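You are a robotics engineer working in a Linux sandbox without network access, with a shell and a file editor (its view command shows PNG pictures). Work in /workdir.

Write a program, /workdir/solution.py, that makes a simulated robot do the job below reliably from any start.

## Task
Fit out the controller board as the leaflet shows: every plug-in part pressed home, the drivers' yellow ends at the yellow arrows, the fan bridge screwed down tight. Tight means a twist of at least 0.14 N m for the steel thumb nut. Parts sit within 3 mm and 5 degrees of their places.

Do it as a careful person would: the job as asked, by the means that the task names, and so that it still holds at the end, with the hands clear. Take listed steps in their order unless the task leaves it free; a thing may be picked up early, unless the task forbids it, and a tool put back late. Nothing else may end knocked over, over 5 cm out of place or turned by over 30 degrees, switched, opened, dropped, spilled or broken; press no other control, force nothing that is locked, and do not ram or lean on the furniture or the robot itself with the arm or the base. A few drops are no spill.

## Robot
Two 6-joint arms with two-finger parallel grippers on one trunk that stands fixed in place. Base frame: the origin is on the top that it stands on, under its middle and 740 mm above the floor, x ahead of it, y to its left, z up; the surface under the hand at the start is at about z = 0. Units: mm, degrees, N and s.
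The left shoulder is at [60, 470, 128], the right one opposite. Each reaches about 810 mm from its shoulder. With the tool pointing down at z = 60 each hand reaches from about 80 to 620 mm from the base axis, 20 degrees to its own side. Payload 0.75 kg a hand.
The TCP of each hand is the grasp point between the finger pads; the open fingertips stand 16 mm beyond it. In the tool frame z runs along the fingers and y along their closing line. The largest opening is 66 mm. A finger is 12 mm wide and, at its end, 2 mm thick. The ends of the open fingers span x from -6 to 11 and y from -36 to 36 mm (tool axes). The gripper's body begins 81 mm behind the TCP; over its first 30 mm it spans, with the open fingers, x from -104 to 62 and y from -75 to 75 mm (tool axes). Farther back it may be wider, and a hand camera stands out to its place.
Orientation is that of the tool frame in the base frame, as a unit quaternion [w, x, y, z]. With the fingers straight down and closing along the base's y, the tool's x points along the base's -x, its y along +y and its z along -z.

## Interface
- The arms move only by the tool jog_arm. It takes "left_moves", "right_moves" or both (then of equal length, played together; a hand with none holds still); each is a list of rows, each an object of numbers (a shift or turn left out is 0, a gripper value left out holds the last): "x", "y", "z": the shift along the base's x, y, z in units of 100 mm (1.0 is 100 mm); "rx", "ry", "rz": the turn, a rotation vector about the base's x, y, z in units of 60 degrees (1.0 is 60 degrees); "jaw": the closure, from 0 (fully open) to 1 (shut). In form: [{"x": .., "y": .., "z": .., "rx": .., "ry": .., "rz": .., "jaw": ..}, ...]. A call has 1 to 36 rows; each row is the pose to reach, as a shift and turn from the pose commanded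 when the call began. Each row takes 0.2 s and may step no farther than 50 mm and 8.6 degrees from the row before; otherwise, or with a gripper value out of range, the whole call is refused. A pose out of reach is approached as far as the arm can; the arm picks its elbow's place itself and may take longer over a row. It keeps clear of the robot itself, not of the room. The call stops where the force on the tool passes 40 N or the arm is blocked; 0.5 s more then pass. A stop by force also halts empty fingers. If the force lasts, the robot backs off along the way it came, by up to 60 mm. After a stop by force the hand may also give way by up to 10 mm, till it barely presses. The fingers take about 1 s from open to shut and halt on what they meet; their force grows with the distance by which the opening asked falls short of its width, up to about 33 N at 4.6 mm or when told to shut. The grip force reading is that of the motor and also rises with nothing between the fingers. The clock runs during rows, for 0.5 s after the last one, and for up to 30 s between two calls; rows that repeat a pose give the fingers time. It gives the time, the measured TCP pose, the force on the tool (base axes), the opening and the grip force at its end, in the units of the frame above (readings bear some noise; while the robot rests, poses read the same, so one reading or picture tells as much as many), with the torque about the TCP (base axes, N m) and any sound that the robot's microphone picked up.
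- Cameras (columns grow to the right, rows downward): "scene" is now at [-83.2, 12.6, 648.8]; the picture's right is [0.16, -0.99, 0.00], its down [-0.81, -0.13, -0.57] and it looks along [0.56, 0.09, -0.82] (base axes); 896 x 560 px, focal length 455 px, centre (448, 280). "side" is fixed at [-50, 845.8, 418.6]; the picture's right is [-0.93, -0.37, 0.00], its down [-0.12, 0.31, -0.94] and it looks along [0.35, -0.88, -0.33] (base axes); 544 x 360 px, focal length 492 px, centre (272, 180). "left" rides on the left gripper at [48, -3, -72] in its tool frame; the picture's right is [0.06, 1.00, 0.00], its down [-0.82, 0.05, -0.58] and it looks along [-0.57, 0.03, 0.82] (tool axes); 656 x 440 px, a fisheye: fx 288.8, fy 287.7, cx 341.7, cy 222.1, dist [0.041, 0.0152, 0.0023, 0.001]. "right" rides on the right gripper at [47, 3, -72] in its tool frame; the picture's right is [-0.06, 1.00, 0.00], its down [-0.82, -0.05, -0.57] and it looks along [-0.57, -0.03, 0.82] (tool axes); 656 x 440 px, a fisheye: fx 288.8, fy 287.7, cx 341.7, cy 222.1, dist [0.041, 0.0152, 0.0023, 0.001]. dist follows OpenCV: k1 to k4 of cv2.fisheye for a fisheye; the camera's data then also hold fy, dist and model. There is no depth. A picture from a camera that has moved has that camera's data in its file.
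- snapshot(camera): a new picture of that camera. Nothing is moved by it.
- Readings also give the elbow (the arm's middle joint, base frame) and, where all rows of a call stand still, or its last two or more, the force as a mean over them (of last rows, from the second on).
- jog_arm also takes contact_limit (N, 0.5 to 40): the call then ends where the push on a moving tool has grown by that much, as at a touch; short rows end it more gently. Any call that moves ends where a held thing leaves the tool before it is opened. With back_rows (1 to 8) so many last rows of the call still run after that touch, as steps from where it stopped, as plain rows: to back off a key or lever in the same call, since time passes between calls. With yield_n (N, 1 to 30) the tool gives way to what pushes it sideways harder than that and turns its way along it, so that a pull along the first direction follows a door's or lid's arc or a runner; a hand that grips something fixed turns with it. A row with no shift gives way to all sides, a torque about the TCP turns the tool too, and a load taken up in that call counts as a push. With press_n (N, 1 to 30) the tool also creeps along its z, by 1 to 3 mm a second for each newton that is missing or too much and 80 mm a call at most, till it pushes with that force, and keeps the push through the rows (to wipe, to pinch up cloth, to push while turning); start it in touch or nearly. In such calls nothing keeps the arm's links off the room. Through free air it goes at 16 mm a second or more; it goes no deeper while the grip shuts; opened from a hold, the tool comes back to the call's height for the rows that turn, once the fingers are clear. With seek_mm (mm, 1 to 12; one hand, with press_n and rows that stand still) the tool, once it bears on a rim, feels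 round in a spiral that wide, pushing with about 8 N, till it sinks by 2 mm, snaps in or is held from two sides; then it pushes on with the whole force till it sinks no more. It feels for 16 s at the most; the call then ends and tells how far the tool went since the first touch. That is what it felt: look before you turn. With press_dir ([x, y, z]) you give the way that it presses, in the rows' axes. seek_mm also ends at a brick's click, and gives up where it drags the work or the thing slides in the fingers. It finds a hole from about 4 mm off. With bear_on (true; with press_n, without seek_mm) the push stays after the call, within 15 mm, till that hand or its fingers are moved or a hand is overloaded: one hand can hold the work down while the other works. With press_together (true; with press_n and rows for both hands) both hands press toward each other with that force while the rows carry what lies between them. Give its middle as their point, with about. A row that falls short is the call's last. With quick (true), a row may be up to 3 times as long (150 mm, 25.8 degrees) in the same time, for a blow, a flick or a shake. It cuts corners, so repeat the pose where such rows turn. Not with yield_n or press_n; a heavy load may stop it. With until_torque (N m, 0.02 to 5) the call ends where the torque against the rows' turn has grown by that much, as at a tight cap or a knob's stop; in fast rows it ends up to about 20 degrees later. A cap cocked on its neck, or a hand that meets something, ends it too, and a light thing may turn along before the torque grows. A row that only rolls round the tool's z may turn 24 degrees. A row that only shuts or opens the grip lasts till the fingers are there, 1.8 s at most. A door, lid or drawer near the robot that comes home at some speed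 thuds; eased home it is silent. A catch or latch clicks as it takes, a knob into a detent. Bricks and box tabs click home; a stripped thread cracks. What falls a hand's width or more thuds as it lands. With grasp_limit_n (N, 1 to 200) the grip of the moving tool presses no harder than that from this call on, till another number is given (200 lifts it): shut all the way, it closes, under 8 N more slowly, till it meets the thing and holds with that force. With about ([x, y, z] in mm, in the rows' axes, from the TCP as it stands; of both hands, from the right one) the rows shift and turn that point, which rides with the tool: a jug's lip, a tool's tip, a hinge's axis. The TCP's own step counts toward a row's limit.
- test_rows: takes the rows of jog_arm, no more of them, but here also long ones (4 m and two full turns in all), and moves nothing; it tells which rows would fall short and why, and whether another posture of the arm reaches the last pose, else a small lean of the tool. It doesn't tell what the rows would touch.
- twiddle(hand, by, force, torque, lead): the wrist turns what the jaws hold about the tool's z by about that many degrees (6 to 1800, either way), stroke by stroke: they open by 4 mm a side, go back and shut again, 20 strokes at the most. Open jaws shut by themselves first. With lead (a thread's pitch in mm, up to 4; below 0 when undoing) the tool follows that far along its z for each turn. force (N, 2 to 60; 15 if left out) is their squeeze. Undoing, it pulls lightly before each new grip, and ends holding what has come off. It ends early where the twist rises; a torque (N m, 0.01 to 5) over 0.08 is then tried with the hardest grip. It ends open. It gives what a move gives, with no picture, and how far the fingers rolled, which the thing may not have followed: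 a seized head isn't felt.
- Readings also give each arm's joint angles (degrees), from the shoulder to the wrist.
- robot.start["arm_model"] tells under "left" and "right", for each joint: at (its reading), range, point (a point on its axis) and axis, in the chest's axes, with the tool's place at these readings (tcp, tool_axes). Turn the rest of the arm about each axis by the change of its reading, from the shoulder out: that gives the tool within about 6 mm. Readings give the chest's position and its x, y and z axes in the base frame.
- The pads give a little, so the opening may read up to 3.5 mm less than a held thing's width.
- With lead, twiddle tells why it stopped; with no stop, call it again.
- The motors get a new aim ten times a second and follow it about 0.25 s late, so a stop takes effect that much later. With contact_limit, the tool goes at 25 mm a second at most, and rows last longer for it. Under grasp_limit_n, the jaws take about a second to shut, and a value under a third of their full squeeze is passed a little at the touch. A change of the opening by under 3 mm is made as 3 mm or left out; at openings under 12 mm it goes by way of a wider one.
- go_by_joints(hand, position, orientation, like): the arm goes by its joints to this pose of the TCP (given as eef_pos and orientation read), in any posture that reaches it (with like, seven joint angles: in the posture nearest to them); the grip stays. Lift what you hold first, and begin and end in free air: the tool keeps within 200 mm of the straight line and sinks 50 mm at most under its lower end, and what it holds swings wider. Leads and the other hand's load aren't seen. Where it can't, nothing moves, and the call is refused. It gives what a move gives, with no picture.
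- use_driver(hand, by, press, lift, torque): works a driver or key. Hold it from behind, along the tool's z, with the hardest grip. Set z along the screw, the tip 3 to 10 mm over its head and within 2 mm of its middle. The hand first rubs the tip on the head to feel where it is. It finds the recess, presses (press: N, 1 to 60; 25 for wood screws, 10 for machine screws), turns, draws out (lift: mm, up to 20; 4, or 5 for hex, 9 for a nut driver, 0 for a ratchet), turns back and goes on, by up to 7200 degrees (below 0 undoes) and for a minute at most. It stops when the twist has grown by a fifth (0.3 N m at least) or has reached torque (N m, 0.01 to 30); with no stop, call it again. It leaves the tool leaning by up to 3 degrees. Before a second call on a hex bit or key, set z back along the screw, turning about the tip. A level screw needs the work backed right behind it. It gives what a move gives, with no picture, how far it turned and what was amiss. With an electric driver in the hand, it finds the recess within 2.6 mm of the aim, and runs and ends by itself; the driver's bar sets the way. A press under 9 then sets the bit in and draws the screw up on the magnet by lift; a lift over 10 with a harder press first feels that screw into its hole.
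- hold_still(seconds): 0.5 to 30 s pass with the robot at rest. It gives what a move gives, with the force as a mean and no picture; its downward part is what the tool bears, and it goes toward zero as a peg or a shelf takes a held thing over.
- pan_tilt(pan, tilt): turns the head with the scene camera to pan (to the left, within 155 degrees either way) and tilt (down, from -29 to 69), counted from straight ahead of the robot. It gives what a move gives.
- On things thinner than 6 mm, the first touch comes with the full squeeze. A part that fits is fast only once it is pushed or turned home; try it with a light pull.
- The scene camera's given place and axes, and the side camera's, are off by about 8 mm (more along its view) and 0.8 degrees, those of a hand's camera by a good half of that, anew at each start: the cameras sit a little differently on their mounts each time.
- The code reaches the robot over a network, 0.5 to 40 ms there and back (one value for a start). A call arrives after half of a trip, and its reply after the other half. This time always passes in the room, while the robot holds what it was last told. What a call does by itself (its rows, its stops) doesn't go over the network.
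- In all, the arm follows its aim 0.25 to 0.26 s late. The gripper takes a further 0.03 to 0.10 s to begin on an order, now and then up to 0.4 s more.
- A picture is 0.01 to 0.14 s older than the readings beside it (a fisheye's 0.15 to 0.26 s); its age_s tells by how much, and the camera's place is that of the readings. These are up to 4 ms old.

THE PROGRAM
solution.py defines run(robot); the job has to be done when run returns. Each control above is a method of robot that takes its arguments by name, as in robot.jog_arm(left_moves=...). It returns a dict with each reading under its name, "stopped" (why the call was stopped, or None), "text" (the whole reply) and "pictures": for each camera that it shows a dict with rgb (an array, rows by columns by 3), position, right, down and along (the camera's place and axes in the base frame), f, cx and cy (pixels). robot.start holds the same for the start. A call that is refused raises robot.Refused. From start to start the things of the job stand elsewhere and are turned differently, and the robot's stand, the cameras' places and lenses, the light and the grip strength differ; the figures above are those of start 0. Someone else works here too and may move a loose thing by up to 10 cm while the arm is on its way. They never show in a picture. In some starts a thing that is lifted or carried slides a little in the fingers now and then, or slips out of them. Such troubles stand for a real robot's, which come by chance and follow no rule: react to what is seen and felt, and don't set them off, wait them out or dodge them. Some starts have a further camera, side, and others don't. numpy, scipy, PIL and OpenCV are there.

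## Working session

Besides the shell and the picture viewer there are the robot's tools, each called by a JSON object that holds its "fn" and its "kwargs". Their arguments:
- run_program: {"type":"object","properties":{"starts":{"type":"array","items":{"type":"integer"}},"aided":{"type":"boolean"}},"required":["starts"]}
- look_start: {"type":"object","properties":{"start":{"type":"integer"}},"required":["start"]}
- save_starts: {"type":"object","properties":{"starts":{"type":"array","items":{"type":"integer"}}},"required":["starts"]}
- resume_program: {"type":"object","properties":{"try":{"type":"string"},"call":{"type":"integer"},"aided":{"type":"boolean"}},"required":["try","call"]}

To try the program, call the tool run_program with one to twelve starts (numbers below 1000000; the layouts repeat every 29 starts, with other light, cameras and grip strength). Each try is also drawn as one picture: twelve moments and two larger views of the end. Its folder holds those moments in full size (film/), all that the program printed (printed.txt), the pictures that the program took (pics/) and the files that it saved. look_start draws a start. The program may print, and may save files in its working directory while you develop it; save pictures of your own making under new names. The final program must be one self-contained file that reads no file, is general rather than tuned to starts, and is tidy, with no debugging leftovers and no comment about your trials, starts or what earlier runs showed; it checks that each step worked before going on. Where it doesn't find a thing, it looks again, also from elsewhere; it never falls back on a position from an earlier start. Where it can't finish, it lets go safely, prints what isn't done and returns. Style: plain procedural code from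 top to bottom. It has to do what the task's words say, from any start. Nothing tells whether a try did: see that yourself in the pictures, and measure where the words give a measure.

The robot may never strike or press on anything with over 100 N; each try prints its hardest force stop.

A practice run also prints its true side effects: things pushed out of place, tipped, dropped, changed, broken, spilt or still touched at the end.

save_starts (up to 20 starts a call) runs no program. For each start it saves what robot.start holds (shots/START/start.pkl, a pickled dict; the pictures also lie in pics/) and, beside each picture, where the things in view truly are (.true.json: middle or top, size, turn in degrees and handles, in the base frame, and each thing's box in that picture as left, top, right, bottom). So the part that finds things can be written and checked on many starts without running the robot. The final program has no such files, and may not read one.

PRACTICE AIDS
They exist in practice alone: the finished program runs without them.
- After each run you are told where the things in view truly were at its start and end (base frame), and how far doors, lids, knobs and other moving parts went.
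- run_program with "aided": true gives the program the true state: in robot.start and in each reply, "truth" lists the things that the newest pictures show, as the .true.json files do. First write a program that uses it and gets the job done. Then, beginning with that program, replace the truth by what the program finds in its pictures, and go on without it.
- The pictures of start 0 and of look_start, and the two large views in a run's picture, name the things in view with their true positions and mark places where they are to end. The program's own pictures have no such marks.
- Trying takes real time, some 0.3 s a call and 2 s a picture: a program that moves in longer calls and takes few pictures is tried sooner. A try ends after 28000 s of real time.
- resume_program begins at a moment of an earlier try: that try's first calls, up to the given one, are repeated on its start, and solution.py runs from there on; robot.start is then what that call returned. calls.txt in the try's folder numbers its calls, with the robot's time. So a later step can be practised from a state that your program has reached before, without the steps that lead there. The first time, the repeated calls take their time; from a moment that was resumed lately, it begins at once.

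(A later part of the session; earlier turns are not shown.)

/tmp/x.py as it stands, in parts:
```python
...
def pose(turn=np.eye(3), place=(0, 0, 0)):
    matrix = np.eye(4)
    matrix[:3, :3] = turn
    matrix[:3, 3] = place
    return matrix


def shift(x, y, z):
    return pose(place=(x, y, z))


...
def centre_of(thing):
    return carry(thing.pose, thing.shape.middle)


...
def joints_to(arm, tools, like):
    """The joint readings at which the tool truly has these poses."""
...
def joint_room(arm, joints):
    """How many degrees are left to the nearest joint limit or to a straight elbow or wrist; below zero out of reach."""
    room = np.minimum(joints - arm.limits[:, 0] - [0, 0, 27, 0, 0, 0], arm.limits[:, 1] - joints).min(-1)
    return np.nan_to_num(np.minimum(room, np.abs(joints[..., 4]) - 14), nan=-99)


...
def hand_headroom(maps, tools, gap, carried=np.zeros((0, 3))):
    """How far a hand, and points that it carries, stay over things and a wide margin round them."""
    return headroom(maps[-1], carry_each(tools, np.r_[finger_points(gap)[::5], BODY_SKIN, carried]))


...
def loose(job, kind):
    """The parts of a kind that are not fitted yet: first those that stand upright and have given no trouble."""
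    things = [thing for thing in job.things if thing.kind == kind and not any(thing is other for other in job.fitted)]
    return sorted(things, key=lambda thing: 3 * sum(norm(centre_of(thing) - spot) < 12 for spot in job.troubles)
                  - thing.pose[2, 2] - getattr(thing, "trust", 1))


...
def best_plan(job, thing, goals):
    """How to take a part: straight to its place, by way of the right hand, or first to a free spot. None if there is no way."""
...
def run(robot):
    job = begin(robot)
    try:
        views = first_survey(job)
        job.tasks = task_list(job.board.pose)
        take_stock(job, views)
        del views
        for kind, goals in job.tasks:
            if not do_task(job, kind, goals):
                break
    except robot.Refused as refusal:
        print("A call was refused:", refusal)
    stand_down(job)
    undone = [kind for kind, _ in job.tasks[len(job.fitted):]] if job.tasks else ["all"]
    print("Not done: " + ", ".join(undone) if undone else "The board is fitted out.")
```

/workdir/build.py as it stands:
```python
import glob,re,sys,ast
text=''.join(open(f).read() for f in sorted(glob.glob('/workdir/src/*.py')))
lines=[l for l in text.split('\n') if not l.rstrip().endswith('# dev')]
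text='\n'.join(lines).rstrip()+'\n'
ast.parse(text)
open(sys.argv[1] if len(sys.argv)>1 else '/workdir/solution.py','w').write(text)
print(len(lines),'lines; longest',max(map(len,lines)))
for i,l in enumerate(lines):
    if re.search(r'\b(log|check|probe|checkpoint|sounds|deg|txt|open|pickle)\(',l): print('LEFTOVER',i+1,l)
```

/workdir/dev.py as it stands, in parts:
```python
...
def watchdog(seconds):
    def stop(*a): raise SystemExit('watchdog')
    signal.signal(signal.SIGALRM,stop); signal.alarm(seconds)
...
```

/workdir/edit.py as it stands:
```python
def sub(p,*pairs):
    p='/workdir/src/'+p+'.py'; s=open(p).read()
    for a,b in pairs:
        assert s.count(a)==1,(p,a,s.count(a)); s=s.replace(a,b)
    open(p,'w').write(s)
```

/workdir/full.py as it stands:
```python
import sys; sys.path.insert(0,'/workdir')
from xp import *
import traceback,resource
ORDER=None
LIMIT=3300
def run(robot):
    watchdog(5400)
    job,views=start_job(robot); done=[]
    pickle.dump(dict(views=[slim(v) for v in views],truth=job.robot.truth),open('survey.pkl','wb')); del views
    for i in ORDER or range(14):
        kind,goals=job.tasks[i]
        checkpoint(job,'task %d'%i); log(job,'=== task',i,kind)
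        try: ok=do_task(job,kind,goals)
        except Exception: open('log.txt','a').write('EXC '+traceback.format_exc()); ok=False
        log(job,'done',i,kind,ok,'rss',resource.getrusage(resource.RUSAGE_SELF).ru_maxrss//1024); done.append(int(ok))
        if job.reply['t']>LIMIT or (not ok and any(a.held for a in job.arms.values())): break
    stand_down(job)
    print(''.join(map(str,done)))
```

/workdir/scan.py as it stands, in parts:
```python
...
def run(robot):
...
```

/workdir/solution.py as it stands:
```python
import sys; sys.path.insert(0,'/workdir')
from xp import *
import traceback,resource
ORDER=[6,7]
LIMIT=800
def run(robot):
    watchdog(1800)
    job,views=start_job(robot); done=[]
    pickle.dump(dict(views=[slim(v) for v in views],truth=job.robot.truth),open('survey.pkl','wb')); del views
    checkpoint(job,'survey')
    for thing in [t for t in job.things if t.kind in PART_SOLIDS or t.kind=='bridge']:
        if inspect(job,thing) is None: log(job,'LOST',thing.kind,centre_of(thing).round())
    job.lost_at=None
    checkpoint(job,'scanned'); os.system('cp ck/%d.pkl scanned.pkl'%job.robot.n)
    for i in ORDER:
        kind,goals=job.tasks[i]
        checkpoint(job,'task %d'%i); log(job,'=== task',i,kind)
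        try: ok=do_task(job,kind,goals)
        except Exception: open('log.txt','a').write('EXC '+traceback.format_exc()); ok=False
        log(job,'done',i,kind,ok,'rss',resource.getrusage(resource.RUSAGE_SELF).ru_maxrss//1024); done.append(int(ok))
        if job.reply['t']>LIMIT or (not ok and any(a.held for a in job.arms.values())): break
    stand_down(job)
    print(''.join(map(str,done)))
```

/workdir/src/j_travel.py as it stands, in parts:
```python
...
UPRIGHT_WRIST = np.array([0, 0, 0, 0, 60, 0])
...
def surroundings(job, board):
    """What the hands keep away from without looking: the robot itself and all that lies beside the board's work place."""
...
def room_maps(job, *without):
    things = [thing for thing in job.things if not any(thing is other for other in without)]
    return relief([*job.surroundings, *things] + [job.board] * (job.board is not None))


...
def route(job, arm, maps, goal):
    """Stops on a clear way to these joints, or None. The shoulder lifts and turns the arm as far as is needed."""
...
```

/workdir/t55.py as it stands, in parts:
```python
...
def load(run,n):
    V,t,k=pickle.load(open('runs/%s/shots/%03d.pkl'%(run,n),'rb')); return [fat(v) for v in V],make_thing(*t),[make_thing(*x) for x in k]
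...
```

```bash
cd /workdir; grep -l "EXC\|REFUSED" runs/029*/log.txt runs/030*/log.txt; cat > t69.py <<'E'
from xp import *
import multiprocessing as mp
def one(run):
    job,_=pickle.load(open(run+'/scanned.pkl','rb')); job.surroundings=surroundings(job,job.board.pose); out=[]; t0=time.process_time()
    dev.log=lambda *a,**k:None
    for kind,goals in job.tasks:
        L=loose(job,kind)
        if not L: out.append('%s none'%kind); continue
        best=None
        for t in L:
            p=best_plan(job,t,goals)
            if p is None: out.append('NOPLAN %s %s'%(kind,centre_of(t).round())); continue
            maps=room_maps(job); tool=t.pose@p.pick.tools; ok=False
            for back in (30,50,75,100):
                s=shift(*(-back*tool[:3,2]))@tool; j=joints_to(p.arm,s,UPRIGHT_WRIST)
                if joint_room(p.arm,j)>0 and hand_headroom(maps,s,66)>6 and route(job,p.arm,maps,j) is not None: ok=True; break
            if not ok: out.append('NOHOVER %s %s'%(kind,centre_of(t).round())); continue
            if p.aside or p.worth<1.2: out.append('%s %s %s w%.2f m%.1f'%(kind,centre_of(t).round(),'aside' if p.aside else '',p.worth,p.pick.margins))
            best=t; break
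        t=best or L[0]; t.pose=goals[0]; job.fitted.append(t)
    return '%s %.0fs %s'%(run[5:],time.process_time()-t0,'; '.join(out))
if __name__=='__main__':
    watchdog(560)
    with mp.Pool(2) as p:
        for l in p.imap(one,[os.path.dirname(f) for f in sorted(glob.glob('runs/030*/scanned.pkl'))]): print(l,flush=True)
E
cat src/j_travel.py; timeout 570 python3 t69.py
```

```text
runs/029_start0/log.txt
runs/029_start1/log.txt
runs/029_start2/log.txt
runs/029_start3/log.txt
runs/029_start4/log.txt
runs/029_start6/log.txt
runs/029_start7/log.txt
runs/029_start8/log.txt
runs/030_start12/log.txt
runs/030_start14/log.txt
runs/030_start17/log.txt
runs/030_start19/log.txt
runs/030_start9/log.txt


# ---------------------------------------------------------------- getting from place to place

UPRIGHT_WRIST = np.array([0, 0, 0, 0, 60, 0])
DETOURS = np.array([(turn, -rise, 0, 0, 0, 0) for turn, rise in ((0, 0), (0, 5), (0, 10), (0, 18), (0, 30), (16, 12), (-16, 12))])


def obstacle(solids, place):
    return Record(kind="obstacle", pose=place, shape=Record(firm=solids, bulk=planes_of(solids)))


def ramp(xs, ys, zs, inset):
    return loft(box(xs, ys, zs, "paper").lower, box(np.add(xs, (inset, -inset)), np.add(ys, (inset, -inset)), zs, "paper").upper, "paper")


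def surroundings(job, board):
    """What the hands keep away from without looking: the robot itself and all that lies beside the board's work place."""
    robot = [cylinder(0, 0, 54, (0, 30), "black"), cylinder(0, 0, 36, (0, 150), "black"),
             loft(box((-150, 32), (-28, 28), (110, 110), "black").lower, box((-150, -140), (-28, 28), (560, 560), "black").lower, "black")]
    for arm in job.arms.values():
        robot += [cylinder(*arm.shoulder[:2], 104, (0, 25), "black"), cylinder(*arm.shoulder[:2], 60, (0, 175), "black")]
    beside = [ramp((-90, 100), (-600, -297), (0, 50), 8), ramp((-180, -60), (-600, -286), (0, 40), 10),
              box((-200, 222), (365, 600), (0, 35), "paper"), box((-60, 50), (390, 520), (0, 108), "paper")]
    return [obstacle(robot, np.eye(4)), obstacle(beside, board), obstacle(leaflet_solids(), board @ shift(192, 450, 0))]


def room_maps(job, *without):
    things = [thing for thing in job.things if not any(thing is other for other in without)]
    return relief([*job.surroundings, *things] + [job.board] * (job.board is not None))


def carried_points(arm):
    return carry(arm.held.in_hand, arm.held.shape.edges.points[::6]) if arm.held else np.zeros((0, 3))


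def way_is_clear(job, arm, maps, stops):
    """Whether the hand passes over all things and by the other hand, going by its joints from stop to stop."""
    path = np.concatenate([np.linspace(a, b, int(np.abs((b - a) / [2, 2, 2, 4, 4, 8]).max()) + 2) for a, b in zip(stops, stops[1:])])
    tools = np.array([model_camera(arm, joints)[0] for joints in path]) @ arm.grip
    other = other_arm(job, arm)
    rooms = np.minimum(hand_headroom(maps, tools, arm.gap, carried_points(arm)), bodies_apart(tool_at(other), tools) - 10)
    near = norm(tools[:, :3, 3] - tool_at(other)[:3, 3], axis=1) < 160
    if near.any():
        rooms[near] = np.minimum(rooms[near], hands_apart(tool_at(other), other.gap, tools[near], np.full(near.sum(), arm.gap), 100) - 14)
    leaving = norm(tools[:, :3, 3] - tools[0, :3, 3], axis=1) < 25
    return (rooms > np.where(leaving, min(rooms[0] - 2, 3), 3)).all()


def route(job, arm, maps, goal):
    """Stops on a clear way to these joints, or None. The shoulder lifts and turns the arm as far as is needed."""
    ends = arm.joints, goal
    detours = [[detour for detour in DETOURS if way_is_clear(job, arm, maps, [end, end + detour][::order])] for end, order in zip(ends, (1, -1))] \
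        if not way_is_clear(job, arm, maps, ends) else [DETOURS[:1]] * 2
    for pair in sorted(itertools.product(*detours), key=lambda pair: np.abs(pair).sum())[:60]:
        stops = [end + detour for end, detour in zip(ends, pair) if detour.any()] + [goal]
        if way_is_clear(job, arm, maps, [arm.joints, *stops]):
            return stops


def travel(job, arm, maps, goal):
    """Takes an arm to these joints by a clear way, sending the other one home if it is in the way."""
    stops, other = route(job, arm, maps, goal), other_arm(job, arm)
    if stops is None and not other.held and np.abs(other.joints - other.home).max() > 5:
        go_home(job, other, maps)
        stops = route(job, arm, maps, goal)
    return stops is not None and follow(job, arm, stops)


def follow(job, arm, stops):
    return all(swing(job, arm, joints, rest=joints is stops[-1]) for joints in stops)


def go_home(job, arm, maps):
    stops = route(job, arm, maps, arm.home)
    return stops is not None and follow(job, arm, stops)


def viewing_poses(arm, target, reach, headings, slopes, raised=15):
    """The tool poses at which the camera sees target from this far, raised degrees above the picture's middle.

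    It looks toward each heading (degrees about z), each slope (degrees) away from straight down."""
    turns = np.array([turn_about(Z, heading) @ turn_about(Y, -slope) @ frame(-Z, Y) for heading in headings for slope in slopes])
    return np.array([pose(turn @ turn_about(X, -raised), target - reach * turn[:, 2]) for turn in turns]) @ arm.grip


def look_at(job, arm, maps, target, reach, heading, slope=20, earlier=()):
    """A view of target from about this side, unlike some earlier ones, or None if the hand cannot get there."""
    turns, leans = np.linspace(-40, 40, 5), np.array([0, -8, 8, -16, 16, 26])
    tools = viewing_poses(arm, target, reach, heading + turns, slope + leans)
    joints = joints_to(arm, tools, UPRIGHT_WRIST)
    costs = np.add.outer(np.abs(turns), 1.5 * np.abs(leans)).ravel()
    costs[(joint_room(arm, joints) < 3) | (hand_headroom(maps, tools, arm.gap, carried_points(arm)) < 8)] = np.inf
    for view in earlier:
        costs[norm(unit((tools @ arm.mount)[:, :3, 3] - target) - unit(view.pose[:3, 3] - target), axis=1) < 0.25] = np.inf
    for index in np.argsort(costs)[:3]:
        if costs[index] < np.inf and travel(job, arm, maps, joints[index]):
            return look(job, arm)
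030_start10 33s driver [261. 320.  13.] aside w1.23 m3.0; driver [253. 362.  13.] aside w1.24 m3.0; driver [364. 284.   8.] aside w1.24 m3.0; red fuse [ 78. 266.   3.] aside w1.11 m3.0; NOHOVER memory stick [271. -32.  27.]; black plug none; NOHOVER nut [126. 135.   6.]
030_start11 40s driver [223. 300.  13.] aside w1.24 m3.0; driver [ 80. 274.  12.] aside w1.07 m3.0; relay none; NOHOVER memory stick [189. -73.  28.]; NOHOVER orange plug [233. -78.  17.]; nut [356. 126.   6.] aside w0.97 m3.0
030_start12 34s driver [240. 298.  13.] aside w1.24 m3.0; driver [344. 348.  14.] aside w1.11 m3.0; driver [330. 294.  14.] aside w1.01 m1.5; NOHOVER memory stick [266. -32.  27.]; nut [396. 342.   9.] aside w1.08 m3.0
030_start13 64s driver [239. 311.  13.] aside w1.23 m3.0; driver [242. 384.  13.] aside w1.24 m3.0; driver [397. 324.  11.] aside w0.99 m3.0; blue fuse [145. 173.   3.] aside w1.11 m3.0; red fuse [458.  42.   3.] aside w0.84 m3.0; relay [453. -16.   8.] aside w1.25 m3.0; NOHOVER green plug [183.  85.   6.]; orange plug [241. -60.  10.] aside w0.95 m3.0; black plug [359.  39.  11.]  w1.11 m3.0
030_start14 29s driver [370. 336.  14.] aside w1.11 m3.0; driver [222. 361.  12.] aside w1.07 m3.0; driver none; driver none; NOHOVER relay [164.  96.   8.]; NOHOVER green plug [295.  65.   6.]; nut none
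030_start15 38s driver [302. 358.  13.] aside w1.11 m3.0; driver [357. 390.  14.] aside w1.24 m3.0; blue fuse [127. 190.   3.] aside w1.11 m3.0; red fuse [21. 69.  3.] aside w0.47 m3.0; NOHOVER memory stick [291. -27.  27.]
030_start16 23s driver [100. 268.  12.] aside w1.07 m3.0; NOHOVER blue fuse [165. 202.   3.]; red fuse [180. 311.   3.] aside w1.11 m3.0; NOHOVER relay [170. 122.   8.]; NOHOVER memory stick [240. -16.  27.]; green plug none; black plug none
030_start17 34s driver [199. 283.  11.] aside w1.18 m3.0; driver [259. 349.  13.] aside w1.11 m3.0; relay [360. 176.  11.] aside w1.29 m3.0; NOHOVER memory stick [193. -45.  27.]; NOHOVER green plug [244.   0.  17.]
030_start18 50s driver [199. 344.   7.] aside w1.11 m3.0; driver [336. 289.  11.] aside w0.86 m2.7; driver [328. 344.  13.] aside w1.15 m1.5; blue fuse [103. -11.   3.] aside w0.84 m3.0; red fuse [158. 131.   3.] aside w1.07 m3.0; orange plug [244.   9.  12.] aside w1.00 m1.4
030_start19 35s driver [222. 354.  12.] aside w1.20 m3.0; driver [275. 348.  14.] aside w1.24 m3.0; red fuse [104. 228.   3.] aside w1.11 m3.0; NOHOVER relay [316.  52.  11.]; NOHOVER orange plug [167.  80.   6.]
030_start20 31s driver [258. 394.  13.] aside w1.24 m3.0; driver [431. 340.  12.] aside w1.07 m3.0; driver none; NOHOVER blue fuse [138. 119.   3.]; red fuse [ 96. 235.   3.] aside w1.11 m3.0; relay [385. 168.  10.] aside w1.30 m3.0; NOHOVER memory stick [263. -32.  27.]; NOHOVER green plug [305.  22.  18.]
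030_start9 30s driver [371. 357.  14.] aside w1.24 m3.0; driver [434. 307.  11.] aside w1.07 m3.0; relay none
```

```bash
cd /workdir; grep -h "EXC\|REFUSED" runs/029*/log.txt runs/030*/log.txt | cut -c1-150 | sed 's/[0-9.]\+/N/g' | sort | uniq -c; cat src/h_move.py; grep -n "LOST" runs/030*/log.txt | cut -c1-150
```

```text
      1 EXC Traceback (most recent call last):
     32 REFUSED go_by_joints it found no way there; nothing moved


# ---------------------------------------------------------------- moving the arms

TIP = np.array([3.2, 0, 16.3])
ROW_MM, ROW_DEGREES, ROW_COUNT = 46, 8.2, 36


def take_reply(job, reply):
    job.reply = reply
    for arm in job.arms.values():
        readings = np.delete(reply[arm.hand + "_joint angles"], 2)
        arm.joints = joints_for(arm, read_tool(reply, arm.hand), arm.senses * readings + arm.zeros)
        arm.gap = reply[arm.hand + "_finger_gap"]
    return reply


def between(first, last, share):
    return nudged(first, share * step_between(first, last))


def play(job, arm, commands, jaw=None, **options):
    """Sends commanded poses as rows, split where they step too far. Returns the last reply."""
    poses = [arm.command]
    for command in commands:
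        first = poses[-1]
        count = int(max(distance(first, command) / ROW_MM, angle_between(first, command) / ROW_DEGREES)) + 1
        poses += [between(first, command, k / count) for k in range(1, count + 1)]
    arm.jaw = arm.jaw if jaw is None else jaw
    for first in range(1, len(poses), ROW_COUNT):
        batch = poses[first:first + ROW_COUNT]
        steps = [step_between(arm.command, command) / np.repeat([100, np.radians(60)], 3) for command in batch]
        rows = [dict(zip(("x", "y", "z", "rx", "ry", "rz"), step.tolist())) for step in steps]
        if jaw is not None:
            rows[0]["jaw"] = float(jaw)
        reply = take_reply(job, job.robot.jog_arm(**{arm.hand + "_moves": rows}, **options))
        arm.command = batch[-1]
        if reply["stopped"] or "press_n" in options:
            log(job, "stop", arm.hand, reply["stopped"], reply[arm.hand + "_contact_force"])  # dev
            rejoin(job, arm)
            return reply
    return reply


def resting_command(arm):
    """The command at which the joints have no pull to leave their places."""
    return chain(arm, arm.joints + arm.leads[:, 0])[0]


def send_joints(job, arm, aim):
    """Asks for a move by the joints. Returns the reply, or None if the robot refuses it."""
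    command = chain(arm, aim)[0]
    x, y, z, w = Rotation.from_matrix(command[:3, :3]).as_quat()
    try:
        reply = job.robot.go_by_joints(hand=arm.hand, position=command[:3, 3].tolist(), orientation=[w, x, y, z],
                                       like=np.insert(arm.senses * (aim - arm.zeros), 2, 0).tolist())
    except job.robot.Refused:
        return None
    arm.command, arm.in_step = (read_tool(reply, arm.hand), False) if reply["stopped"] else (command, True)
    return take_reply(job, reply)


def rejoin(job, arm):
    """Makes the commanded pose a known one again after a stop."""
    if not send_joints(job, arm, arm.joints + arm.leads[:, 0]):
        arm.command, arm.in_step = read_tool(job.reply, arm.hand), False


def swing(job, arm, joints, rest=True):
    """Moves by the joints, or by rows along the same way where that is refused. Returns whether it got there."""
    first = arm.joints
    sides = np.sign(joints - first) * (np.abs(joints - first) > 0.3)
    reply = send_joints(job, arm, joints + arm.leads[:, 0] + sides * arm.leads[:, 1])
    if reply is None:
        reply = drive(job, arm, np.linspace(first, joints, int(np.abs(joints - first).max() / 4) + 2)[1:])
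    elif rest and not reply["stopped"]:
        reply = play(job, arm, [chain(arm, joints + arm.leads[:, 0])[0]])
        learn_leads(arm, first, joints, sides * (np.abs(joints - first) > 3), 0.2)
    if reply["stopped"]: log(job, "swing stopped", arm.hand, reply["stopped"])  # dev
    return not reply["stopped"]


def learn_leads(arm, first, wanted, sides, noise=0.08):
    """Updates, for each joint, how far it sags and how far friction holds it back."""
    for joint, side in enumerate(sides):
        doubt = arm.lead_doubts[joint]
        doubt += np.diag([0.3, 0.1]) ** 2 * min(1, 0.01 + np.abs(wanted - first).max() / 90) * FRICTION[joint]
        if side:
            along = np.array([1, side])
            gain = doubt @ along / (along @ doubt @ along + noise ** 2)
            arm.leads[joint] += gain * np.clip(wanted[joint] - arm.joints[joint], -1, 1)
            doubt -= np.outer(gain, along @ doubt)


def drive(job, arm, path, jaw=None, holds=2, touching=False, **options):
    """Takes the joints along a path of readings, aiming each past its friction, and lets them rest at the end."""
    first = arm.joints
    aims, last, sides = [], first, np.zeros(6)
    for joints in path:
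        moved = np.abs(joints - last) > 0.025
        sides, last = np.where(moved, np.sign(joints - last), sides), np.where(moved, joints, last)
        aims.append(joints + arm.leads[:, 0] + sides * arm.leads[:, 1])
    aims += aims[-1:] * holds + [path[-1] + arm.leads[:, 0]]
    reply = play(job, arm, [chain(arm, aim)[0] for aim in aims], jaw, **options)
    if arm.in_step and holds and not touching and not reply["stopped"]:
        learn_leads(arm, first, path[-1], sides)
    return reply


def line_path(arm, joints, tool, step):
    """Joint readings that take the tool straight from where it is at joints to a pose."""
    first, path = tool_at(arm, joints), [joints]
    count = int(max(distance(first, tool) / step, angle_between(first, tool) / 7)) + 1
    for k in range(1, count + 1):
        path.append(joints_to(arm, between(first, tool, k / count), path[-1]))
    return path[1:]


def tip_miss(arm, tool):
    return carry(tool_at(arm), TIP) - carry(tool, TIP)


def settle(job, arm, tool, within, tries=4):
    """Brings the fingertips to a pose to within so many mm, by small corrections."""
    for _ in range(tries):
        open("settle.txt", "a").write("%s %d %.2f %s dq %s leads %s\n" % (arm.hand, _, norm(tip_miss(arm, tool)), tip_miss(arm, tool), joints_to(arm, tool, arm.joints) - arm.joints, arm.leads.T.ravel()))  # dev
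        if norm(tip_miss(arm, tool)) < within and angle_between(tool_at(arm), tool) < 0.5 + within / 2:
            break
        drive(job, arm, line_path(arm, arm.joints, tool, 6))


def glide(job, arm, tool, step=12, **options):
    """Takes the tool along a straight line, so many mm a row."""
    return drive(job, arm, line_path(arm, arm.joints, tool, step), **options)


def set_jaws(job, arm, opening):
    if arm.jaw != 1 - opening / FULL_GAP:
        play(job, arm, [arm.command], 1 - opening / FULL_GAP)
runs/030_start11/log.txt:8:146/111/57 LOST relay [ 87. 177.   8.] 
runs/030_start14/log.txt:8:145/114/60 LOST driver [386. 296.  11.] 
runs/030_start14/log.txt:17:241/193/72 LOST nut [242. 176.   6.] 
runs/030_start16/log.txt:6:112/89/48 LOST green plug [169.  16.   9.] 
runs/030_start9/log.txt:5:109/81/56 LOST relay [382. 237.   8.] 
```

```bash
cd /workdir; grep -h -A14 "EXC" runs/029*/log.txt runs/030*/log.txt | cut -c1-160 | tail -8; sed -i 's/    dev.log=lambda \*a,\*\*k:None/    dev.log=lambda *a,**k:None\n    for a in job.arms.values(): a.joints=a.home/' t69.py; timeout 570 python3 t69.py | sed 's/; [a-z ]* \[[^]]*\] aside w1[^;]*//g'
```

```text
  File "/workdir/src/o_run.py", line 51, in fetch
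    search_near(job, kind, point)
    ~~~~~~~~~~~^^^^^^^^^^^^^^^^^^
  File "/workdir/src/m_act.py", line 56, in search_near
    found = find_parts(job, views, [kind]) if len(views) > 1 else []
            ~~~~~~~~~~^^^^^^^^^^^^^^^^^^^^
  File "/workdir/src/k_find.py", line 205, in find_parts
    guesses.append(fit_part(stick.kind, centre_of(stick), best_views(views, centre_of(stick), 4), known + found, [stick.pose]))
030_start10 28s driver [261. 320.  13.] aside w1.23 m3.0; black plug none
030_start11 33s driver [223. 300.  13.] aside w1.24 m3.0; relay none; nut [356. 126.   6.] aside w0.97 m3.0
030_start12 27s driver [240. 298.  13.] aside w1.24 m3.0
030_start13 51s driver [239. 311.  13.] aside w1.23 m3.0; driver [397. 324.  11.] aside w0.99 m3.0; red fuse [458.  42.   3.] aside w0.84 m3.0; orange plug [241. -60.  10.] aside w0.95 m3.0; black plug [359.  39.  11.]  w1.11 m3.0
030_start14 20s driver [370. 336.  14.] aside w1.11 m3.0; driver none; driver none; nut none
030_start15 30s driver [302. 358.  13.] aside w1.11 m3.0; red fuse [21. 69.  3.] aside w0.47 m3.0
030_start16 16s driver [100. 268.  12.] aside w1.07 m3.0; green plug none; black plug none
030_start17 27s driver [199. 283.  11.] aside w1.18 m3.0
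030_start18 47s driver [199. 344.   7.] aside w1.11 m3.0; driver [336. 289.  11.] aside w0.86 m2.7; blue fuse [103. -11.   3.] aside w0.84 m3.0
030_start19 35s driver [222. 354.  12.] aside w1.20 m3.0
030_start20 32s driver [258. 394.  13.] aside w1.24 m3.0; driver none
030_start9 34s driver [371. 357.  14.] aside w1.24 m3.0; relay none
```

```bash
cd /workdir; cat > e67.py <<'E'
from edit import *
sub('o_run',('''    except robot.Refused as refusal:
        print("A call was refused:", refusal)
''','''    except (robot.Refused, ArithmeticError, LookupError, TypeError, ValueError, cv2.error) as trouble:
        print("Had to stop:", trouble)
'''))
E
python3 e67.py; python3 build.py /tmp/x.py; cp full.py solution.py; rm -rf /tmp/src_c; cp -r src /tmp/src_c; df -h /workdir | tail -1; du -sh runs
```

```text
2570 lines; longest 172
LEFTOVER 575     light = cv2.remap(np.log(0.6 * red + 0.4 * green), pixels, None, cv2.INTER_LINEAR)
LEFTOVER 757     return np.log(np.clip(PAINT_TABLE[paint, cells] / background, 0.08, 12))
/dev/vda        252G  7.3G   74G   9% /
5.1G	runs
```

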